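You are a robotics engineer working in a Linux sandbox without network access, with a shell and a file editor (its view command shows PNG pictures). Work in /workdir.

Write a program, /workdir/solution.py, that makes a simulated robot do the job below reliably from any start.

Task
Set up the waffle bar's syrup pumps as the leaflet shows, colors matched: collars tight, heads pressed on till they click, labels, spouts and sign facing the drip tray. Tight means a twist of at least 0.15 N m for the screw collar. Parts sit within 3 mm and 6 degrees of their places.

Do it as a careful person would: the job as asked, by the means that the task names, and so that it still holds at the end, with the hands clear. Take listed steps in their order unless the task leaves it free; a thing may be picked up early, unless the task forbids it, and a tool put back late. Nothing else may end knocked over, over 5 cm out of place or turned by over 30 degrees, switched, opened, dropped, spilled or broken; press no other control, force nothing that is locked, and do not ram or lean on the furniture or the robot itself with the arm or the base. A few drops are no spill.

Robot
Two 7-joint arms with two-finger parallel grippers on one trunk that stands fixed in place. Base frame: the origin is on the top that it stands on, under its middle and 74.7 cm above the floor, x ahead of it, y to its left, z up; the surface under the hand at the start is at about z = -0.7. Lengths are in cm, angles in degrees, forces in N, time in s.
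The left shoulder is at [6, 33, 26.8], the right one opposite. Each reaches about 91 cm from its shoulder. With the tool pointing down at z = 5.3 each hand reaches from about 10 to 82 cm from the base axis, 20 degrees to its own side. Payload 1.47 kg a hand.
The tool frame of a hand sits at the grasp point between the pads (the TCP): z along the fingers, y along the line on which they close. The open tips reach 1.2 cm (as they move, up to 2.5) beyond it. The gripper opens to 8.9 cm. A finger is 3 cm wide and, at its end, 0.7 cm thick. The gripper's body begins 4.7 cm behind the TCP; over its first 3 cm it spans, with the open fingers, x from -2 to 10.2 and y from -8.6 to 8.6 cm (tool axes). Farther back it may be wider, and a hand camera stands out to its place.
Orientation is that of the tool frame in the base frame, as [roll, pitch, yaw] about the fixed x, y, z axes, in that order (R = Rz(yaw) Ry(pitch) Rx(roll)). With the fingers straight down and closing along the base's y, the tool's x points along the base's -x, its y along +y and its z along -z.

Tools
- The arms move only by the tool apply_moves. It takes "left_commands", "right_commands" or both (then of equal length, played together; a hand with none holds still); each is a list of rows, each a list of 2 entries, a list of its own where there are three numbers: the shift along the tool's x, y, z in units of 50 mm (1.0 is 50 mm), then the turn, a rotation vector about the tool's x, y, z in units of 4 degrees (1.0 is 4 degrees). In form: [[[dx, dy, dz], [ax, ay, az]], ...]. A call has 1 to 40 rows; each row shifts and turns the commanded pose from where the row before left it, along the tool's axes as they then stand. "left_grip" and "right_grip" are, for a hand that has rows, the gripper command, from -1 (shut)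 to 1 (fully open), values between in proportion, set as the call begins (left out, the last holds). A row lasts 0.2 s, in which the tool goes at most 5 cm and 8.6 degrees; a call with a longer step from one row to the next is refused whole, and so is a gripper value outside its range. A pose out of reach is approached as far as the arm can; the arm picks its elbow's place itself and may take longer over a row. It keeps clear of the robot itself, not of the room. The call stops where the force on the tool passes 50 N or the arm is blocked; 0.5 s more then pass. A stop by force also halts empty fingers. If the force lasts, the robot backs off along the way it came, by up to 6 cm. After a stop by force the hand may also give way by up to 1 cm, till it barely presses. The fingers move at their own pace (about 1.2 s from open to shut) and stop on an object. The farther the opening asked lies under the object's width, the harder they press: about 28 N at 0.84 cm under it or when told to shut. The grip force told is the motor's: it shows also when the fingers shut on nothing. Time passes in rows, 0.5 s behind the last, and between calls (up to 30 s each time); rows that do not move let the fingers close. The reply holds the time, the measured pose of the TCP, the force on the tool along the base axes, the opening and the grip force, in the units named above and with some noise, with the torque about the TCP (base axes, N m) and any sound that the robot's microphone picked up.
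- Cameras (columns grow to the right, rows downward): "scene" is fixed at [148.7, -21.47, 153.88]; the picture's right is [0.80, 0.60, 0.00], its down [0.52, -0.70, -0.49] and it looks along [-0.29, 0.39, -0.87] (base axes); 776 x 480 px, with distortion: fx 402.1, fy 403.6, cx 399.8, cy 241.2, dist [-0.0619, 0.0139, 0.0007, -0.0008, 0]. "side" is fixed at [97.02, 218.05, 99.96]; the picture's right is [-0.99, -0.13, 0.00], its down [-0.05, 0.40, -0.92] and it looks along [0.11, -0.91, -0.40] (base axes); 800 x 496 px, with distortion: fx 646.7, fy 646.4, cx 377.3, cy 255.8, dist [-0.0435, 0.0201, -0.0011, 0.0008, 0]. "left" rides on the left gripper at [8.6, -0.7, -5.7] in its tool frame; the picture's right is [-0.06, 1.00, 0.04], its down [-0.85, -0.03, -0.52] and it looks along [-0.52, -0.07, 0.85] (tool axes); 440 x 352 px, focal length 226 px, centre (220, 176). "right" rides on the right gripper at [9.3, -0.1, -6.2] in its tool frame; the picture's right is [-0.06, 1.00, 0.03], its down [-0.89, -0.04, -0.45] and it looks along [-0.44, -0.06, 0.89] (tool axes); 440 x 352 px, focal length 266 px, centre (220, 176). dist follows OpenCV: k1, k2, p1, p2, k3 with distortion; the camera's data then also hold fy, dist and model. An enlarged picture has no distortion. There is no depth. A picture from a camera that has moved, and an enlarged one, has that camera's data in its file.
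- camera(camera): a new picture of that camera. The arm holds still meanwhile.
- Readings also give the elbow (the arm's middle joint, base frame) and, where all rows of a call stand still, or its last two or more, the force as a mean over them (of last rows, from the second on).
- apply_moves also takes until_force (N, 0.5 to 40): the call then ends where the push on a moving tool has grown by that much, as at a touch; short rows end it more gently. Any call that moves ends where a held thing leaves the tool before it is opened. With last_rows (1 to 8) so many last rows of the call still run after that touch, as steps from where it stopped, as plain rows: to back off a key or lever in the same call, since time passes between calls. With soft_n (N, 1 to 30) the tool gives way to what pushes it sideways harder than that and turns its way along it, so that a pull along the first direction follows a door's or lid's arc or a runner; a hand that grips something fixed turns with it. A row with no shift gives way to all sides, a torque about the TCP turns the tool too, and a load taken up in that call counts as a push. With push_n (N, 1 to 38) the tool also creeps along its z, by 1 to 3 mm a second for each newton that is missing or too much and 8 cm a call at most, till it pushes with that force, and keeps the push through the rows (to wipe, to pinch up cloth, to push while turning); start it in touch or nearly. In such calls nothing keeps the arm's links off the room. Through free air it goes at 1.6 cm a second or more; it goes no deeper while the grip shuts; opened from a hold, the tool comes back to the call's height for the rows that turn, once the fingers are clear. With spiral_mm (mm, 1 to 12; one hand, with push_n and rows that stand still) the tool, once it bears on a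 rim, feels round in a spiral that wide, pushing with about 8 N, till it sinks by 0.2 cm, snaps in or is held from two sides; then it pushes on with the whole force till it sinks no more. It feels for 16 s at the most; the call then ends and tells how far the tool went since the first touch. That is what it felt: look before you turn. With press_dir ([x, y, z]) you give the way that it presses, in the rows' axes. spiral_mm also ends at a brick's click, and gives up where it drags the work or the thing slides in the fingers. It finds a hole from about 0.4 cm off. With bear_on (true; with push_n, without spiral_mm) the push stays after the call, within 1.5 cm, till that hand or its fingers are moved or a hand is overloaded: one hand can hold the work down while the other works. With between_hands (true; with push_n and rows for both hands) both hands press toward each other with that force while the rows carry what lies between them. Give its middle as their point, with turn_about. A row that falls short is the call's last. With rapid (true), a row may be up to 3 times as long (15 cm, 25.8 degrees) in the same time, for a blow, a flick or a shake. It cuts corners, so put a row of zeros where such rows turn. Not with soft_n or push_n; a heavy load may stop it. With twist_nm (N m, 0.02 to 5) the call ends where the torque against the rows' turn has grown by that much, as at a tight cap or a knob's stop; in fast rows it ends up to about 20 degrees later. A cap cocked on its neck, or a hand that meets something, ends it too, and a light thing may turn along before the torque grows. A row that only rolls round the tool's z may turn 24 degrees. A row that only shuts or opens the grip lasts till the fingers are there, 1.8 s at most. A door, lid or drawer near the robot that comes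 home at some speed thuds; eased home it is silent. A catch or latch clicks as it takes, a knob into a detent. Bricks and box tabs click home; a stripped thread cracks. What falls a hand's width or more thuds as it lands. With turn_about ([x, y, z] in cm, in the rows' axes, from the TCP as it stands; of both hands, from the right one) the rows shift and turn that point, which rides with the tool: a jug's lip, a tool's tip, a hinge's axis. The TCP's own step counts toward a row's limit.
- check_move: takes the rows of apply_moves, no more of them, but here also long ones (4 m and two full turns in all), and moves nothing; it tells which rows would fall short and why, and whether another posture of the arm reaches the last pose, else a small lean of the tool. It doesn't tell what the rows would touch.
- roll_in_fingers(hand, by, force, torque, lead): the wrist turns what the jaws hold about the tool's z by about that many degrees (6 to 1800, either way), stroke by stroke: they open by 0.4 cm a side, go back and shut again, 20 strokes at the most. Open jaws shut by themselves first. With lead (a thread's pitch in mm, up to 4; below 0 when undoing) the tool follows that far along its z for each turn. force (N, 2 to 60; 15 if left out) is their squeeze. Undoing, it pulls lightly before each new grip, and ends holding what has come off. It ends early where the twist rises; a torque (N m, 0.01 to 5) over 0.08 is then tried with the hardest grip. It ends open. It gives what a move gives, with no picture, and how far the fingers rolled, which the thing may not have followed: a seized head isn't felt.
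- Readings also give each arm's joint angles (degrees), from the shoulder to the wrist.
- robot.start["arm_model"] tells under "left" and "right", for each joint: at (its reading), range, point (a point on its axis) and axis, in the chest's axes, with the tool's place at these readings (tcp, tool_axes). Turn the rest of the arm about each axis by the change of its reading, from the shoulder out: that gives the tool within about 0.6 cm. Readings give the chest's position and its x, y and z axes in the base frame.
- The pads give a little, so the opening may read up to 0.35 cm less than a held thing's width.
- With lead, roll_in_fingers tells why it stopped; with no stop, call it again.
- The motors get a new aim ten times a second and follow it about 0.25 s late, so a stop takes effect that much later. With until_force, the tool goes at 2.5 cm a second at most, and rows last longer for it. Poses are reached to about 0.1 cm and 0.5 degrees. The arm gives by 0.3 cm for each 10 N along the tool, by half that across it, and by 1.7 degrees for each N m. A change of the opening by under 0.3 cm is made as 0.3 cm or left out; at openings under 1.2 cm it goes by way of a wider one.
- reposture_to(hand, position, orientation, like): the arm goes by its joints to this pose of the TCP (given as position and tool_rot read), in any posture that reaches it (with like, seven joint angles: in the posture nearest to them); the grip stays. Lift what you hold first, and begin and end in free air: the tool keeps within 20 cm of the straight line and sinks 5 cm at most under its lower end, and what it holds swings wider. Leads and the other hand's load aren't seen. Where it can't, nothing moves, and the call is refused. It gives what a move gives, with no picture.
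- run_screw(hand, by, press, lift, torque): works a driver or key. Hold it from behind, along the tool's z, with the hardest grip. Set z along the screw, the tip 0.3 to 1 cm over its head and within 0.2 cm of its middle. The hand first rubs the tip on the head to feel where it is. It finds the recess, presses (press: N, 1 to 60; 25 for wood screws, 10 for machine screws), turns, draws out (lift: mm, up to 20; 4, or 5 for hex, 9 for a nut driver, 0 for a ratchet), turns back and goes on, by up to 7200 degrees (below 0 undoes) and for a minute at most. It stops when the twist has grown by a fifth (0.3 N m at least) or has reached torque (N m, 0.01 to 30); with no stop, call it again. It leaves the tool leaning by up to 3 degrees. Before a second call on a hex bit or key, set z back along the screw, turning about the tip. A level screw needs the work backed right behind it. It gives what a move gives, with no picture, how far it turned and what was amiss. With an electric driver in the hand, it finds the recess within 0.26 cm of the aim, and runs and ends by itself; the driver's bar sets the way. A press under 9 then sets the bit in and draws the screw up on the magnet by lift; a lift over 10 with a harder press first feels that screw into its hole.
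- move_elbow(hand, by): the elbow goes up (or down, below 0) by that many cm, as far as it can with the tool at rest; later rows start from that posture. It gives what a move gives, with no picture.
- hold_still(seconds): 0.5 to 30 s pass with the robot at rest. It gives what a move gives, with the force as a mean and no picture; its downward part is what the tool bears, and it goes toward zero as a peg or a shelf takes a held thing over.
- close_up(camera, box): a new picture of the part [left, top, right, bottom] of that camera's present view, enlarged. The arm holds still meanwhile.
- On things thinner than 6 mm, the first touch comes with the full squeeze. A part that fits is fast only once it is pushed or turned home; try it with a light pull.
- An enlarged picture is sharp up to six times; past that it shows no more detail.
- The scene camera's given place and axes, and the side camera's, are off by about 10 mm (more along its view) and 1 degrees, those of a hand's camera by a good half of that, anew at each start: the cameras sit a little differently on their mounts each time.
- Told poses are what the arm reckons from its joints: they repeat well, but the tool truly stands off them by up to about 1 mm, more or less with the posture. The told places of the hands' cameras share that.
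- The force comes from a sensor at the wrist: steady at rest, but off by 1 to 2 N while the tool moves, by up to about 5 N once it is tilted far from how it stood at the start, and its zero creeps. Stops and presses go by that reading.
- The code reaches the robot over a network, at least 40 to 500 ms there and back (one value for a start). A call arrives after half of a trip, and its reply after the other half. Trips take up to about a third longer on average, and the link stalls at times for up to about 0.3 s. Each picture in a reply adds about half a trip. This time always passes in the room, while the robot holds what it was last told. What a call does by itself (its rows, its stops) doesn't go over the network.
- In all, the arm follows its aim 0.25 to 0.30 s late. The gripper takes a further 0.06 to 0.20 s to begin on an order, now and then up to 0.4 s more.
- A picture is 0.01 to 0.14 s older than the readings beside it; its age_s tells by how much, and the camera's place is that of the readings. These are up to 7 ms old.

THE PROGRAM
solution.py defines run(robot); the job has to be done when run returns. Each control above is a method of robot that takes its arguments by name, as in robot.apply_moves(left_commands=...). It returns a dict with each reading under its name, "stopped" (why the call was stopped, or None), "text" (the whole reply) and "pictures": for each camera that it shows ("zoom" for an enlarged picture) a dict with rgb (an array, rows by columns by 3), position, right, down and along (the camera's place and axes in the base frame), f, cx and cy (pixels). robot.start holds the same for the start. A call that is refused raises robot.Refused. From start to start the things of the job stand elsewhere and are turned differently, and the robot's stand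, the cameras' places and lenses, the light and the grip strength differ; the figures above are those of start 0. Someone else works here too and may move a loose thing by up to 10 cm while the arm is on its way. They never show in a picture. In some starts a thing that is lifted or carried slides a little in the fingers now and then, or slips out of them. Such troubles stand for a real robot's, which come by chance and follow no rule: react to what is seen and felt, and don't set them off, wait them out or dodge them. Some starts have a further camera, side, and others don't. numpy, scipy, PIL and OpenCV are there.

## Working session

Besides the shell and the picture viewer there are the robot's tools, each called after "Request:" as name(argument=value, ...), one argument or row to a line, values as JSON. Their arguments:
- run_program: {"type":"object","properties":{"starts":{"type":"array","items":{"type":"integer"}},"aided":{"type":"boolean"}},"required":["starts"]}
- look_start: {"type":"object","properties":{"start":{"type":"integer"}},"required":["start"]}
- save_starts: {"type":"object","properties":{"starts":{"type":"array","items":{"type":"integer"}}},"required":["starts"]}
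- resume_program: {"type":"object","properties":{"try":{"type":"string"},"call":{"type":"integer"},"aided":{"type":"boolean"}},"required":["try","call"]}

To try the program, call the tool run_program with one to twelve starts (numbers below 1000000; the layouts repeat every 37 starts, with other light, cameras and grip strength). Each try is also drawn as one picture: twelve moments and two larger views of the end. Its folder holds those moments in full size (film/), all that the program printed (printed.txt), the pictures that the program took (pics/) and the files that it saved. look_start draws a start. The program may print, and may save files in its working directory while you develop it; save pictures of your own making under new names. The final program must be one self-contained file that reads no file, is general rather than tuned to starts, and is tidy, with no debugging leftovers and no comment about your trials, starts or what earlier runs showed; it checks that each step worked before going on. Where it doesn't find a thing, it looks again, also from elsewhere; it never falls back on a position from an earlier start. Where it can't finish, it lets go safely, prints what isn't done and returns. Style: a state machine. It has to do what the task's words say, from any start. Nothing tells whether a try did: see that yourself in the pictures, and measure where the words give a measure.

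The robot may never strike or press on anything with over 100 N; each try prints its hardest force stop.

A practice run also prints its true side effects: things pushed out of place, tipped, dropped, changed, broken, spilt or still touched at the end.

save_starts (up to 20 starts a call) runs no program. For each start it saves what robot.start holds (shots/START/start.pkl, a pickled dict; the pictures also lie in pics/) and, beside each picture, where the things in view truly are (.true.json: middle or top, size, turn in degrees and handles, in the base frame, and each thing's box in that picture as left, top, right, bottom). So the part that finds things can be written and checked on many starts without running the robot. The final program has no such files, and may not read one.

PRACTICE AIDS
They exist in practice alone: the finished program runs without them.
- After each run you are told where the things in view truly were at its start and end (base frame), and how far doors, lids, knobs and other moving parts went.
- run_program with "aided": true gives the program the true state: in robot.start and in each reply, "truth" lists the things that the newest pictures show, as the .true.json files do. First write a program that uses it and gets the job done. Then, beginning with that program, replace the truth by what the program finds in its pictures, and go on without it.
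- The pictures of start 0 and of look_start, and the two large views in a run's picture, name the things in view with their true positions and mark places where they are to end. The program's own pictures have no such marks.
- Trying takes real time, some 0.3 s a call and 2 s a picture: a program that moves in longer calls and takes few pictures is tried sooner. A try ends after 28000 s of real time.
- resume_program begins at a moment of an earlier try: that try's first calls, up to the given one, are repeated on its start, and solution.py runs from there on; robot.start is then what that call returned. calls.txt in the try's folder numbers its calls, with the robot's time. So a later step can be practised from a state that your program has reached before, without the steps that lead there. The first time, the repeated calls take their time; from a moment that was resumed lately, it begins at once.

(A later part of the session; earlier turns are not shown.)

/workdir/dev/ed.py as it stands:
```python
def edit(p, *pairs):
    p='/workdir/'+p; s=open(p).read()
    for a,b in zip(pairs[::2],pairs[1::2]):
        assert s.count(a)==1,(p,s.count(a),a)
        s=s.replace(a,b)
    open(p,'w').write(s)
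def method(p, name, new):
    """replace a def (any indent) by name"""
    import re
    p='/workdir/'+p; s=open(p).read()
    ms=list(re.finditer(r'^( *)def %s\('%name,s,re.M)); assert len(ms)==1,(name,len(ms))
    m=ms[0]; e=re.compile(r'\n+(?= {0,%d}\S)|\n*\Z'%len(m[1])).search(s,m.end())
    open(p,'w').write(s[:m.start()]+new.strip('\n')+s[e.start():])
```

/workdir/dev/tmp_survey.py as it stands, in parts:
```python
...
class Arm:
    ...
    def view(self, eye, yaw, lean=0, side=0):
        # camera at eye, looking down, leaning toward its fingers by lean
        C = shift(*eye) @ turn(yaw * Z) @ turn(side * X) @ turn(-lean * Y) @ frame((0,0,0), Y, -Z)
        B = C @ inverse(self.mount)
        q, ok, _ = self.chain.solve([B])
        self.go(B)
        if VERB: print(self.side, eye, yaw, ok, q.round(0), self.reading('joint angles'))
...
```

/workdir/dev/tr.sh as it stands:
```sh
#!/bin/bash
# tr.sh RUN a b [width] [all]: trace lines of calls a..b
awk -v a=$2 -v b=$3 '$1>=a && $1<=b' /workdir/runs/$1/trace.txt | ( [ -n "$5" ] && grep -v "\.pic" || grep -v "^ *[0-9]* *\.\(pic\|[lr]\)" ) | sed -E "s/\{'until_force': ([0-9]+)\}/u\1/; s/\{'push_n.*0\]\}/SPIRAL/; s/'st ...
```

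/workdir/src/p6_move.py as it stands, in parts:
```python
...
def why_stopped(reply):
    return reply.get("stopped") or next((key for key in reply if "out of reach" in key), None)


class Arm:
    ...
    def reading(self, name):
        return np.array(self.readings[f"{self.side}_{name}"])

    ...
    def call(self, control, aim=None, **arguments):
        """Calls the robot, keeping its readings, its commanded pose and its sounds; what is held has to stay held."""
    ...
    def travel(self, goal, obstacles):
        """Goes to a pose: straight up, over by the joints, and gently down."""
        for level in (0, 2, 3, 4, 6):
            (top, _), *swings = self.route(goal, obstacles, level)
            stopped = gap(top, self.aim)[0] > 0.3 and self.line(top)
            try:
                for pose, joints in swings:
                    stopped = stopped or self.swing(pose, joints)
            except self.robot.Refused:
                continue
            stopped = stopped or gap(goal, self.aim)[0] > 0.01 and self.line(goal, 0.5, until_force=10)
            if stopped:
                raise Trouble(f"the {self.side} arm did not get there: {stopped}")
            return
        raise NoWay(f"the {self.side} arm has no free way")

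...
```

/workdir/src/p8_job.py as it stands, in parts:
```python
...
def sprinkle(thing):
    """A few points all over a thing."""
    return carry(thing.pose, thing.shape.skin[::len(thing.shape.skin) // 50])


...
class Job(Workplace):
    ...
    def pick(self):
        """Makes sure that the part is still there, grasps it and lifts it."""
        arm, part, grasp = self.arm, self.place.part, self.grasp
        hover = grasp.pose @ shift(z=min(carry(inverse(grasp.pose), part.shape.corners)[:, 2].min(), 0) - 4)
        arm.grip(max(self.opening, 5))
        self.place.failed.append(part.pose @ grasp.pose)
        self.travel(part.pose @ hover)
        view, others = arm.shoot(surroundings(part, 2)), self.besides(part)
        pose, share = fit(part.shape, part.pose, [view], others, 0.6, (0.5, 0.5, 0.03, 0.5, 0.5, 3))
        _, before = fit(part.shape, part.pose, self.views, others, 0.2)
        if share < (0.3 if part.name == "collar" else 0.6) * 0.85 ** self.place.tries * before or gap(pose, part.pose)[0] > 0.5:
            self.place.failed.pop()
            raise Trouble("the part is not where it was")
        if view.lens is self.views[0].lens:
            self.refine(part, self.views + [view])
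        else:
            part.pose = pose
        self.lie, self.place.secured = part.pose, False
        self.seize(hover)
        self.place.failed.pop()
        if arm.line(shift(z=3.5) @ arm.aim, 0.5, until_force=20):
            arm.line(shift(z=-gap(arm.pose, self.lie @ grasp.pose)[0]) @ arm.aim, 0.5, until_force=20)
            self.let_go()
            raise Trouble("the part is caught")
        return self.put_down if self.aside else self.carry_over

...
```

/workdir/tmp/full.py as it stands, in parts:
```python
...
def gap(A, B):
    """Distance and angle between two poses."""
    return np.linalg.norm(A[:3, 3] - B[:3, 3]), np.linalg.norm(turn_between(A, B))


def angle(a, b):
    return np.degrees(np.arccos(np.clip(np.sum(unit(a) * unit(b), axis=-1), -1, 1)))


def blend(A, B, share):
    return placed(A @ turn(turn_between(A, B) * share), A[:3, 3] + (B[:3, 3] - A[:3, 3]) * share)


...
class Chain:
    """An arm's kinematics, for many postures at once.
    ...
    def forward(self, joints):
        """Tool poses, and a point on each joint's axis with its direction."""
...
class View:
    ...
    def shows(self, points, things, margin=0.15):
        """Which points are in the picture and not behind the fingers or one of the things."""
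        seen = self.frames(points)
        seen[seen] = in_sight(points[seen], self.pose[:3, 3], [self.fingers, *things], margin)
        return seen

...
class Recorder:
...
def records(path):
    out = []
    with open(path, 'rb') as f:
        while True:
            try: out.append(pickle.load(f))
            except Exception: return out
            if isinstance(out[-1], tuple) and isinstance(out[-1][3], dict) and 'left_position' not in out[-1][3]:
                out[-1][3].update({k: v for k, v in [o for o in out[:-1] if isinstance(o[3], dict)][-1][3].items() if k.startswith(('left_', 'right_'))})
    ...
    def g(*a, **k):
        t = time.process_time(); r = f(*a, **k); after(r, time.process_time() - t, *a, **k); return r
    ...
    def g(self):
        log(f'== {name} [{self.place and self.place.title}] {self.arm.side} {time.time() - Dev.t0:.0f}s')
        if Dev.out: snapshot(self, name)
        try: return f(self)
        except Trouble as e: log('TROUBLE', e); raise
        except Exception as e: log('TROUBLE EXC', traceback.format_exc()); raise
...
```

```bash
cd /workdir && cat > dev/t_y.py <<'E'
from dev.full import *
import glob
acc=[]
for f in sorted(glob.glob('runs/02[67]_*')):
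    C=records(f+'/calls.pkl'); r0=C[0][3]
    ch={s:Chain(r0['arm_model'][s],r0['chest position'],r0['chest axes']) for s in ('left','right')}
    last=r0; lastname=''
    for n,name,kw,r in C[1:]:
        if name=='reposture_to' and last[kw['hand']+'_gripper_force']>3:
            s=kw['hand']; a=np.array(last[s+'_joint angles']); b=np.array(kw['like'])
            T,P,A=ch[s].forward(np.linspace(a,b,21)); g=T[:,2,:3]; g0,g1=angle(g,g[0]),angle(g,g[-1])
            if (g0+g1).max()-g0[-1]>14 and (n<400 or not isinstance(r,str)):
                print(round((g0+g1).max()-g0[-1]),f[-3:],n,round(g0[-1]),(b-a).round(),'REF' if isinstance(r,str) else (round(r['t']-last['t'],1),round(np.abs(b-a).max()/50,1),(np.array(r[s+'_joint angles'])-b).round()))
                if (f[-3:],n)==('175',277): print(r['text'][:900])
        if isinstance(r,dict) and 't' in r: last=r
E
python -m dev.t_y | sed 's/\.0\b//g; s/np.float64//; s/  */ /g' | sort -n
```

```text
chest axes: [[1, -0.0001, 0], [0.0001, 1, 0], [0, 0, 1]]
chest position: [-0.01, 0.01, 26.79]
left_elbow: [18.32, 27.9, 53.39]
left_force: [1, 0.8, -1.7]
left_gripper_force: 27.8
left_gripper_width: 1.37
left_joint angles: [20.5, 16.4, 5.5, 107.5, 74.9, 82.8, -122.9]
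left_moment: [-0.19, 0.26, -0.01]
left_position: [42.47, -9.79, 30.47]
left_tool_rot: [179, -75.1, -117.1]
right_elbow: [3.11, -30.79, 56.31]
right_force: [-0.2, 0.4, 0.1]
right_gripper_force: 0
right_gripper_width: 8.88
right_joint angles: [-38.7, -17.2, -0.9, 122.6, -0.4, 74.5, 50.7]
right_moment: [-0.07, -0.03, -0.01]
right_position: [35.99, -58.02, 30]
right_tool_rot: [179.9, -0.1, -90.2]
t: 518.1
14 175 171 11 [ 52. 10. 1. -9. -17. -17. -145.] (3.6, (2.9), array([-1., -0., 1., 0., 0., -0., -0.]))
16 150 259 65 [ 37. 1. 7. -23. 22. 70. -101.] (3, (2), array([-1., -0., 1., 0., -0., 0., 0.]))
16 156 124 0 [ 14. 26. 1. -19. 20. -30. 125.] (3.5, (2.5), array([-4., 0., 4., -0., 0., 0., -0.]))
16 167 304 81 [ 46. 6. 2. -8. 44. 17. 153.] (4.2, (3.1), array([-2., 0., 2., 0., -1., -0., 0.]))
16 197 378 81 [ 26. -16. 7. 28. 78. -19. -112.] (3.3, (2.2), array([-2., -0., 2., 0., -0., -1., -0.]))
16 208 260 88 [ 41. 48. 3. -43. 34. 15. 138.] (3.9, (2.8), array([-1., 0., 1., -0., -0., -0., 0.]))
17 201 386 81 [ 6. -17. 3. 21. 64. -17. -108.] (3.4, (2.2), array([-2., -0., 3., 0., -0., -1., 0.]))
18 150 297 81 [ 17. -1. 6. -8. 51. 37. -102.] (3.3, (2), array([-2., -0., 3., 0., -0., -0., 0.]))
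18 207 227 81 [ 21. 65. 2. -64. 101. 36. 47.] (3.4, (2), array([-1., 0., 1., 0., -0., -0., 0.]))
19 175 312 81 [ 13. -19. 3. 28. 67. 3. -116.] (3.4, (2.3), array([-3., 0., 3., -0., -0., -0., 0.]))
19 200 194 8 [ 43. 37. 2. -30. 26. -20. 152.] (3.8, (3), array([-11., 0., 11., -0., -1., -0., 1.]))
19 200 263 81 [ -3. -33. 13. 57. 78. -3. -96.] (3.9, (1.9), array([-1., -0., 2., 0., -0., -1., -0.]))
20 206 218 11 [ 30. -5. 3. 8. -32. -41. -123.] (3.4, (2.5), array([ 1., -0., -1., 0., -1., 0., 1.]))
21 182 647 0 [ 46. 16. -3. -22. -27. 8. -151.] (4, (3), array([-2., -0., 3., 0., -1., -0., 1.]))
22 149 290 81 [ 80. -11. -1. 9. -53. 1. 126.] (4, (2.5), array([-9., -0., 9., 0., -0., 0., 0.]))
22 182 303 81 [ 80. 30. 0. -54. -43. 37. 124.] (4.6, (2.5), array([-2., -0., 3., 0., -1., 0., 1.]))
24 176 254 81 [ 11. -18. 3. 23. 50. -18. -134.] (3.8, (2.7), array([-2., 0., 2., -0., -1., -0., 0.]))
25 167 338 74 [ 55. 14. 3. -25. 29. 5. -146.] (3.8, (2.9), array([-2., 0., 2., -0., 0., -0., 0.]))
25 200 297 81 [ 4. 4. 22. -16. 24. 38. 144.] (4.1, (2.9), array([-5., -0., 5., -0., -0., 0., 0.]))
25 204 360 81 [ 5. 18. 42. -24. 48. 39. 158.] (4.2, (3.2), array([-0., 0., 0., -0., -0., -0., -0.]))
26 196 280 81 [ 70. 27. -5. -44. -13. 45. -151.] (4.3, (3), array([-2., -0., 3., 0., -1., 0., 1.]))
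26 201 421 81 [ 39. 18. 3. -31. 27. 5. -144.] (4.1, (2.9), array([-4., 0., 5., -0., -1., -1., 1.]))
27 196 341 74 [ 57. 19. -5. -40. 29. 39. -159.] (4.3, (3.2), array([-2., 0., 3., -0., -1., 1., 1.]))
27 206 347 90 [ 30. -26. 7. 20. 7. -45. -234.] REF
27 206 430 81 [ 14. -28. 3. 45. 57. -3. -147.] (4.2, (2.9), array([-3., -0., 4., 0., -0., -1., 1.]))
28 158 340 82 [ 17. 32. 5. -39. 43. 48. 160.] (4.3, (3.2), array([-2., 0., 2., -0., -1., -0., 0.]))
28 162 294 81 [ 59. -22. 7. 19. -30. 14. -175.] (4.9, (3.5), array([-7., -0., 7., 0., 0., -0., -0.]))
28 200 229 81 [ 25. 3. 30. -16. -10. 16. 177.] (4.5, (3.5), array([ 2., -0., -2., -0., 0., 0., -0.]))
28 206 349 90 [ 30. -22. 7. 22. 7. -49. -231.] (5.8, (4.6), array([-4., -0., 4., 0., 0., -0., -0.]))
28 207 300 81 [ 24. 40. 3. -52. -5. 27. 171.] (4.3, (3.4), array([-2., -0., 3., 0., -0., -0., 0.]))
28 210 369 81 [ 7. -10. 7. 5. 8. 34. 162.] (4.4, (3.2), array([ 1., -0., -1., -0., 0., 0., 0.]))
29 150 225 81 [ 53. 1. 1. -1. 40. 1. 199.] (5.2, (4), array([-4., 0., 4., 0., -0., -1., 0.]))
29 201 328 81 [ 25. 5. 3. -11. 42. -10. 213.] (3.4, (4.3), array([ 1., -8., -4., 9., -62., -2., -101.]))
29 206 464 80 [ 33. -43. 6. 60. -41. -1. -154.] (4.7, (3.1), array([-6., 0., 6., -0., 0., 0., -0.]))
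30 166 397 88 [ 45. 22. 3. -28. 28. 37. 175.] (4.6, (3.5), array([-1., -0., 1., 0., -0., -0., 0.]))
31 149 256 74 [ -11. 39. 3. -42. 91. 18. -117.] (4.4, (2.3), array([-0., -0., 0., 0., -0., -0., -0.]))
31 209 225 81 [ 2. -26. 52. 28. 30. -8. -138.] (4.4, (2.8), array([ 1., -0., -1., 0., 1., 0., -0.]))
32 198 390 98 [ 39. -6. -1. 5. 36. 10. 186.] (5.2, (3.7), array([-5., -0., 5., 0., -0., -0., 0.]))
33 208 293 81 [ 36. -8. -1. 11. 46. 23. 195.] (5.1, (3.9), array([-5., 0., 5., -0., -0., -0., 0.]))
34 176 289 89 [ 29. -30. -3. 47. 56. -8. 204.] (5.8, (4.1), array([ 0., 0., -0., 0., 0., 0., -0.]))
35 150 302 1 [ 57. -28. -2. 35. -84. -26. -89.] (2.6, (1.8), array([-0., 0., 0., -0., 0., 0., -0.]))
36 209 294 97 [ -2. -38. 48. 29. 20. -13. -145.] REF
36 209 296 97 [ -2. -34. 49. 32. 23. -17. -148.] REF
36 209 298 97 [ -2. -36. 50. 33. 23. -18. -144.] (5, (2.9), array([ 2., -0., -2., -0., -0., -0., 0.]))
37 210 312 98 [ 6. -25. 50. 28. 8. -5. 181.] (5.3, (3.6), array([ 2., -0., -2., 0., 0., 0., -0.]))
40 151 318 82 [ -52. -11. 3. 34. 70. 21. -128.] (5.1, (2.6), array([ 2., 0., -2., -0., 1., 1., -0.]))
41 151 316 82 [ -51. -6. 4. 29. 68. 24. -134.] REF
41 156 318 81 [ 27. -26. -1. 47. 58. 14. 206.] (5.6, (4.1), array([ 2., -0., -1., -0., -0., 0., 0.]))
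42 151 314 82 [ -51. -6. 4. 23. 68. 31. -136.] REF
45 175 271 82 [ 9. 51. 6. -46. 67. 29. -231.] REF
45 175 273 82 [ 11. 51. 4. -42. 67. 23. -227.] REF
45 175 275 82 [ 12. 49. 3. -39. 67. 18. -223.] REF
46 175 277 82 [ 13. 50. 3. -25. 68. 2. -224.] (5.5, (4.5), array([-1., 0., 1., 0., -0., -0., 0.]))
55 198 330 81 [ 6. -19. -0. 28. 36. 24. 198.] REF
55 198 332 81 [ 7. -18. -1. 32. 36. 19. 196.] REF
55 198 334 81 [ 7. -21. -2. 36. 38. 17. 199.] REF
56 198 336 81 [ 6. -25. -3. 41. 40. 13. 202.] REF
```

```bash
cd /workdir && python - <<'E'
s=open('dev/t_y.py').read()
i=s.index("                print(round((g0+g1)")
s=s[:i]+"""                u=np.linspace(0,1,21); sl=np.array([blend(T[0],T[-1],x) for x in u])
                z=T[:,:3,2]; lean=angle(z,-Z)
                print(round(angle(g,np.linspace(g[0],g[-1],21)).max()),round(angle(g,sl[:,2,:3]).max()),round(angle(z,sl[:,:3,2]).max()),round(np.minimum(g0,g1).max(),1),f[-3:],n,round(g0[-1]),(b-a).round(),lean[[0,-1]].round(),'REF' if isinstance(r,str) else '')
        if isinstance(r,dict) and 't' in r: last=r
"""
open('dev/t_y.py','w').write(s.replace('>14 and','>24 and').replace('21','201'))
E
python -m dev.t_y | sed 's/\.0\b//g; s/np.float64//; s/  */ /g' | sort -n -k4 | tail -32
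```

```text
40 14 19 53.1 206 430 81 [ 14. -28. 3. 45. 57. -3. -147.] [16. 65.] 
38 4 4 53.3 201 421 81 [ 39. 18. 3. -31. 27. 5. -144.] [36. 45.] 
41 70 21 54 206 464 80 [ 33. -43. 6. 60. -41. -1. -154.] [25. 55.] 
41 14 16 54.2 210 369 81 [ 7. -10. 7. 5. 8. 34. 162.] [26. 55.] 
40 19 19 54.3 200 229 81 [ 25. 3. 30. -16. -10. 16. 177.] [36. 45.] 
41 63 23 54.3 162 294 81 [ 59. -22. 7. 19. -30. 14. -175.] [26. 55.] 
40 14 14 54.5 207 300 81 [ 24. 40. 3. -52. -5. 27. 171.] [36. 45.] 
43 15 18 54.6 150 225 81 [ 53. 1. 1. -1. 40. 1. 199.] [26. 55.] 
43 74 11 54.6 201 328 81 [ 25. 5. 3. -11. 42. -10. 213.] [26. 55.] 
43 11 15 55.2 209 225 81 [ 2. -26. 52. 28. 30. -8. -138.] [16. 65.] 
47 22 28 55.5 208 293 81 [ 36. -8. -1. 11. 46. 23. 195.] [16. 65.] 
55 84 23 57.5 156 318 81 [ 27. -26. -1. 47. 58. 14. 206.] [11. 70.] 
59 86 24 57.7 175 271 82 [ 9. 51. 6. -46. 67. 29. -231.] [ 7. 75.] REF
58 85 26 57.8 175 275 82 [ 12. 49. 3. -39. 67. 18. -223.] [ 7. 75.] REF
59 86 25 58 175 273 82 [ 11. 51. 4. -42. 67. 23. -227.] [ 7. 75.] REF
46 21 25 58.3 166 397 88 [ 45. 22. 3. -28. 28. 37. 175.] [23. 65.] 
46 61 23 58.4 206 347 90 [ 30. -26. 7. 20. 7. -45. -234.] [60. 30.] REF
46 62 23 58.4 206 349 90 [ 30. -22. 7. 22. 7. -49. -231.] [60. 30.] 
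58 85 25 58.5 175 277 82 [ 13. 50. 3. -25. 68. 2. -224.] [ 7. 75.] 
50 34 36 58.6 151 318 82 [ -52. -11. 3. 34. 70. 21. -128.] [15. 75.] 
51 35 37 59.1 151 316 82 [ -51. -6. 4. 29. 68. 24. -134.] [15. 75.] REF
52 36 37 59.5 151 314 82 [ -51. -6. 4. 23. 68. 31. -136.] [15. 75.] REF
51 86 18 60.3 176 289 89 [ 29. -30. -3. 47. 56. -8. 204.] [24. 65.] 
51 13 18 64.1 198 390 98 [ 39. -6. -1. 5. 36. 10. 186.] [33. 65.] 
62 93 20 65.6 198 332 81 [ 7. -18. -1. 32. 36. 19. 196.] [21. 65.] REF
62 93 20 65.7 198 330 81 [ 6. -19. -0. 28. 36. 24. 198.] [21. 65.] REF
62 93 20 65.8 198 334 81 [ 7. -21. -2. 36. 38. 17. 199.] [21. 65.] REF
62 93 20 65.9 198 336 81 [ 6. -25. -3. 41. 40. 13. 202.] [21. 65.] REF
53 8 12 66 209 298 97 [ -2. -36. 50. 33. 23. -18. -144.] [32. 65.] 
53 8 12 66.2 209 294 97 [ -2. -38. 48. 29. 20. -13. -145.] [32. 65.] REF
53 8 12 66.2 209 296 97 [ -2. -34. 49. 32. 23. -17. -148.] [32. 65.] REF
55 20 24 67 210 312 98 [ 6. -25. 50. 28. 8. -5. 181.] [33. 65.] 
```

```bash
cd /workdir && python - <<'E'
from dev.ed import *
method('src/p6_move.py','swing','''
    def swing(self, goal, joints, stages):
        """Moves to a pose by the joints, in so many stages; gives why it was stopped, if it was."""
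        postures = np.linspace(self.reading("joint angles"), joints, stages + 1)[1:]
        for pose, posture in zip([*self.chain.forward(postures)[0][:-1], goal], postures):
            stopped = why_stopped(self.call("reposture_to", pose, hand=self.side, position=list(pose[:3, 3]), like=list(posture),
                                            orientation=list(Rotation.from_matrix(pose[:3, :3]).as_euler("xyz", degrees=True))))
            if stopped:
                return stopped
        return None
''')
edit('src/p6_move.py','for level in (0, 2, 3, 4, 6):','for level, stages in ((0, 1), (0, 3), (2, 6), (4, 6), (6, 1)):','self.swing(pose, joints)','self.swing(pose, joints, stages)')
E
dev/tr.sh 027_start209 392 425 200; python -m dev.v 027_start209 394 420 406 1
```

```text
 395 caddy 2 share 0.71 [0.02 0.14] 0.1 stray 0.16 ERR[-0.02 0.09 -0.15] tilt 0.0/0 yaw 89.0
 395 search collar [0.99] [41.1 -1.14 9.9 ] z[0.03 -0. 1. ] yaw28.7 ERR[0.03 -0.04 0.1 ] tilt 1.8/0 yaw 163.0 0.1s
 395 refine collar [41.12 -1.14 9.88] z[0. 0. 1.] yaw28.7 ERR[0.02 -0.04 0.08] tilt 0.0/0 yaw 163.0
 395 misfit [0.03 0.13 0. ]
 395 == choose [blue collar] left 1547s
 395 == locate [red collar] left 1547s
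 401 search collar [1.03] [36.75 23.92 0.59] z[0.02 -0. 1. ] yaw-149.2 ERR[-0.04 0.02 -0.01] tilt 1.0/0 yaw -168.0 0.8s
 401 refine collar [36.77 23.91 0.45] z[0. -0. 1.] yaw-149.2 ERR[-0.03 0.01 -0.15] tilt 0.0/0 yaw -168.0
 401 misfit [16.99 9.3 0. ]
 401 == plan [red collar] left 1557s
 401 plan_pick left 0.9 [36.77 23.91 3.13] z[-0. 0. -1.] yaw0.0 5.13 3.0s
 401 == pick [red collar] left 1561s
 406 fit pick 1 share 0.00 [0. 0. 0.] 0.0
 406 fit pick 3 share 0.59 [-0. 0. 0.13] 2.3
 406 TROUBLE the part is not where it was
 406 == recover [red collar] left 1571s
 408 == choose [red collar] left 1574s
 408 == locate [red collar] left 1574s
 416 search collar [1.1] [36.78 23.92 0.6 ] z[-0.02 0.01 1. ] yaw-93.7 ERR[-0.03 0.03 0. ] tilt 1.1/0 yaw -168.0 0.8s
 416 refine collar [36.76 23.93 0.45] z[-0. 0. 1.] yaw-93.7 ERR[-0.04 0.03 -0.15] tilt 0.0/0 yaw -168.0
 416 misfit [17.01 9.3 0. ]
 416 == plan [red collar] left 1586s
 416 plan_pick left 0.9 [36.76 23.93 3.13] z[0. -0. -1.] yaw-0.0 5.13 2.8s
 416 == pick [red collar] left 1589s
 420 fit pick 1 share 0.00 [0. 0. 0.] 0.0
 420 fit pick 3 share 0.62 [0. 0. 0.15] 3.1
 420 TROUBLE the part is not where it was
 420 == recover [red collar] left 1598s
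 422 == choose [red collar] left 1601s
 422 == locate [red collar] left 1601s
```

View /workdir/tmp/m.png

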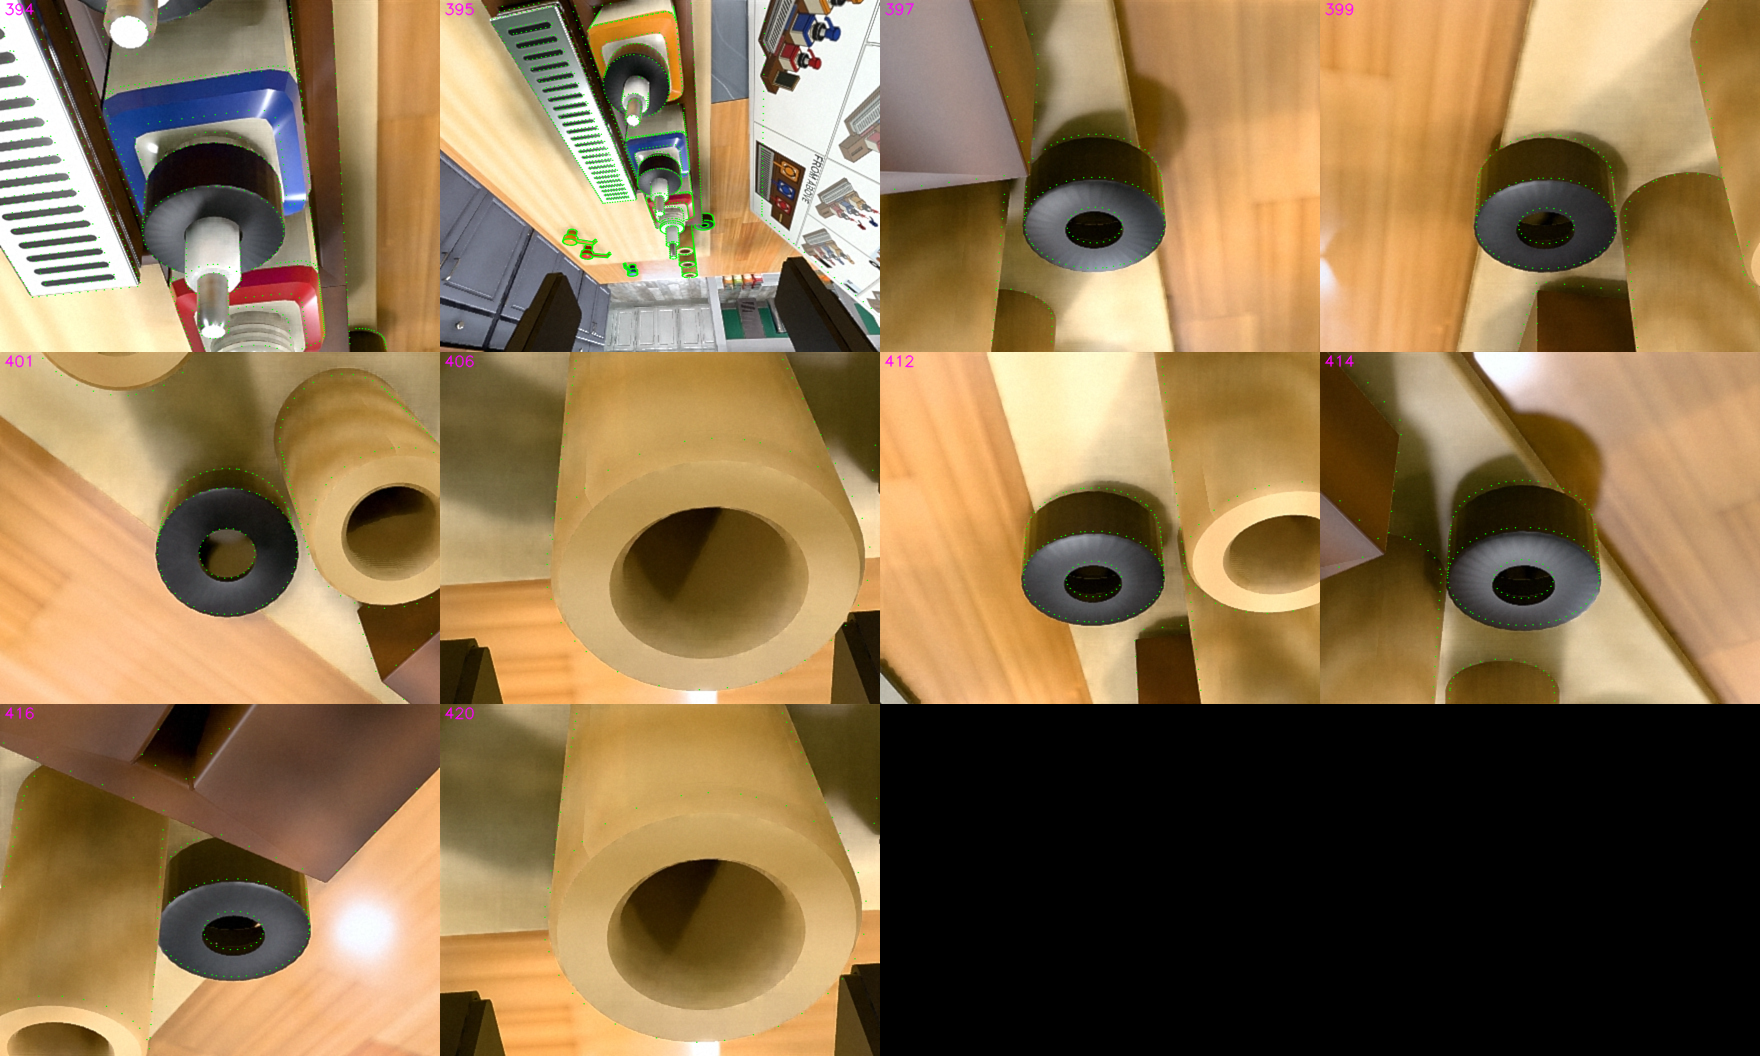

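```bash
cd /workdir && python - <<'E'
from dev.ed import *
edit('src/p8_job.py','''        if share < (0.3 if part.name == "collar" else 0.6) * 0.85 ** self.place.tries * before or gap(pose, part.pose)[0] > 0.5:
            self.place.failed.pop()
''','''        least = (0.3 if part.name == "collar" else 0.6) * 0.85 ** self.place.tries * before
        if view.shows(sprinkle(part), others).mean() > 0.3 and (share < least or gap(pose, part.pose)[0] > 0.5):
''')
E
dev/tr.sh 027_start196 805 883 200 | cut -c1-150; python -m dev.v 027_start196 826 862 843 0.8
```

```text
 807 caddy 2 share 0.66 [-0.05 -0.03] 0.2 stray 0.12 ERR[-0.05 -0. -0.08] tilt 0.0/0 yaw 91.0
 807 search head red [1.1] [40.41 8.75 12.46] z[-0.02 0.05 1. ] yaw90.5 ERR[-0.02 0.03 -0.05] tilt 3.2/1 yaw 91.0 0.1s
 807 refine head [40.39 8.74 12.52] z[-0. -0. 1.] yaw92.2 ERR[-0.01 0.01 -0.03] tilt 0.0/1 yaw 91.0
 807 misfit [0.16 0.05 1.28]
 807 == choose [red head] left 2860s
 807 == locate [sign] left 2860s
 814 search sign [0.94, 0.52, 0.31, 0.21] [40.38 -31.12 0.51] z[0. -0. 1.] yaw91.3 ERR[-0. 0.05 -0.09] tilt 0.3/0 yaw -89.0 1.2s
 814 refine sign [40.4 -31.15 0.51] z[0. -0. 1.] yaw91.3 ERR[0. 0.05 -0.09] tilt 0.0/0 yaw -89.0
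 814 marked [40.4 -31.15 0.51] z[0. -0. 1.] yaw-88.7 True
 814 misfit [48.23 1.41 179.6 ]
 814 == plan [sign] right 2872s
 814 plan_pick right 0.4 [40.4 -31.15 9.58] z[-0. 0. -1.] yaw-88.7 3.0 0.2s
 814 == pick [sign] right 2873s
 817 fit pick 1 share 0.81 [-0.03 -0.05 0. ] 0.1
 817 fit pick 3 share 0.44 [-0. 0.02 0. ] 0.5
 817 refine sign [40.39 -31.17 0.51] z[-0. -0. 1.] yaw-88.9 ERR[-0.01 0.03 -0.09] tilt 0.0/0 yaw -89.0
 822 fit __init__ 1 share 0.68 [0.01 -0.01 0.01] 0.1
 823 == carry_over [sign] right 2893s
 825 !r repos 0 [46.27, -19.32, 27.26] [179.3, -0.8, -36.2] F [-0.9, 0.6, -0.1] w 0.0 {'the held thing left the tool', 'heard': 'thud', 'stopped (righ
 825 TROUBLE the part slipped out of the fingers
 825 == recover [sign] right 2899s
 827 == choose [sign] right 2903s
 827 == locate [sign] right 2903s
 835 search sign [1.22, 0.92, 0.83, 0.81] [40.25 -12.43 0.96] z[0.36 -0.28 0.89] yaw11.2 ERR[-8.77 17.15 4.81] tilt 27.1/90 yaw 50.0 0.8s
 841 search sign [0.84, 0.44, 0.44, 0.24] [29.73 -24.73 -0.06] z[0.3 0.16 0.94] yaw-79.3 ERR[-19.59 7.06 4.05] tilt 19.6/90 yaw 50.0 1.1s
 841 refine sign [29.73 -24.74 -0.06] z[0.3 0.16 0.94] yaw-79.2 ERR[-19.59 7.06 4.05] tilt 19.7/90 yaw 50.0
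 841 marked [32.69 -23.13 9.36] z[-0.3 -0.16 -0.94] yaw100.8 False
 843 marked [32.69 -23.13 9.36] z[-0.3 -0.16 -0.94] yaw100.8 True
 843 misfit [42. 12.41 161.9 ]
 843 == plan [sign] right 2933s
 843 plan_pick right inf None None 0.0s
 843 plan_pick left inf None None 0.0s
 843 plan_pick right inf None None 0.0s
 843 plan_pick right inf None None 0.0s
 843 plan_pick left inf None None 0.0s
 843 plan_pick right inf None None 0.0s
 843 plan_pick left inf None None 0.0s
 843 TROUBLE there is no way to grasp the part
 843 == recover [sign] right 2933s
 843 == choose [sign] right 2933s
 843 == locate [sign] right 2933s
 849 search sign [0.9, 0.74, 0.47, 0.41] [26.52 -11.39 0.39] z[0.02 -1. 0.02] yaw0.6 ERR[-24.16 14.62 -0.1 ] tilt 88.7/90 yaw 50.0 1.8s
 855 search sign [1.09, 0.99, 0.88, 0.62] [26.35 -7.39 -0.07] z[0.01 -1. -0.01] yaw0.7 ERR[-24.4 18.62 -0.7 ] tilt 90.4/90 yaw 50.0 0.8s
 855 refine sign [26.37 -7.24 -0.02] z[0.01 -1. -0.01] yaw0.5 ERR[-24.39 18.76 -0.65] tilt 90.3/90 yaw 50.0
 855 marked [26.37 -7.24 -0.02] z[0.01 -1. -0.01] yaw-179.5 False
 857 marked [26.45 -17.24 -0.07] z[-0.01 1. 0.01] yaw-179.5 False
 859 marked [26.37 -7.24 -0.02] z[0.01 -1. -0.01] yaw0.5 False
 862 marked [26.45 -17.24 -0.07] z[-0.01 1. 0.01] yaw-179.5 False
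 862 TROUBLE the part's front can't be seen
 862 == recover [sign] right 2973s
 862 == choose [sign] right 2973s
 862 == locate [sign] right 2973s
 869 search sign [1.06, 0.84, 0.77, 0.75] [26.37 -11.95 -0.21] z[0.02 -1. 0. ] yaw1.0 ERR[-24.34 14.05 -0.79] tilt 89.9/90 yaw 50.0 1.1s
 877 search sign [0.97, 0.81, 0.62, 0.59] [26.32 -4.87 0.17] z[0.02 -1. 0. ] yaw0.9 ERR[-24.4 21.13 -0.43] tilt 89.9/90 yaw 50.0 1.1s
 877 refine sign [26.42 -4.92 0.41] z[0.01 -1. -0.01] yaw1.0 ERR[-24.32 21.08 -0.23] tilt 90.5/90 yaw 50.0
 877 marked [26.55 -14.92 0.33] z[-0.01 1. 0.01] yaw1.0 False
 879 marked [26.55 -14.92 0.33] z[-0.01 1. 0.01] yaw1.0 False
 881 marked [26.55 -14.92 0.33] z[-0.01 1. 0.01] yaw1.0 True
 881 misfit [30.29 13.15 105.41]
 881 == plan [sign] right 3011s
 881 plan_pick right inf None None 0.0s
 881 plan_pick left inf None None 0.0s
 881 plan_pick right inf None None 0.0s
 881 plan_pick right inf None None 0.0s
 881 plan_pick left inf None None 0.0s
 881 plan_pick right inf None None 0.0s
 881 plan_pick left inf None None 0.0s
 881 TROUBLE there is no way to grasp the part
 881 == recover [sign] right 3011s
 881 == choose [sign] right 3011s
 881 == locate [sign] right 3011s
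```

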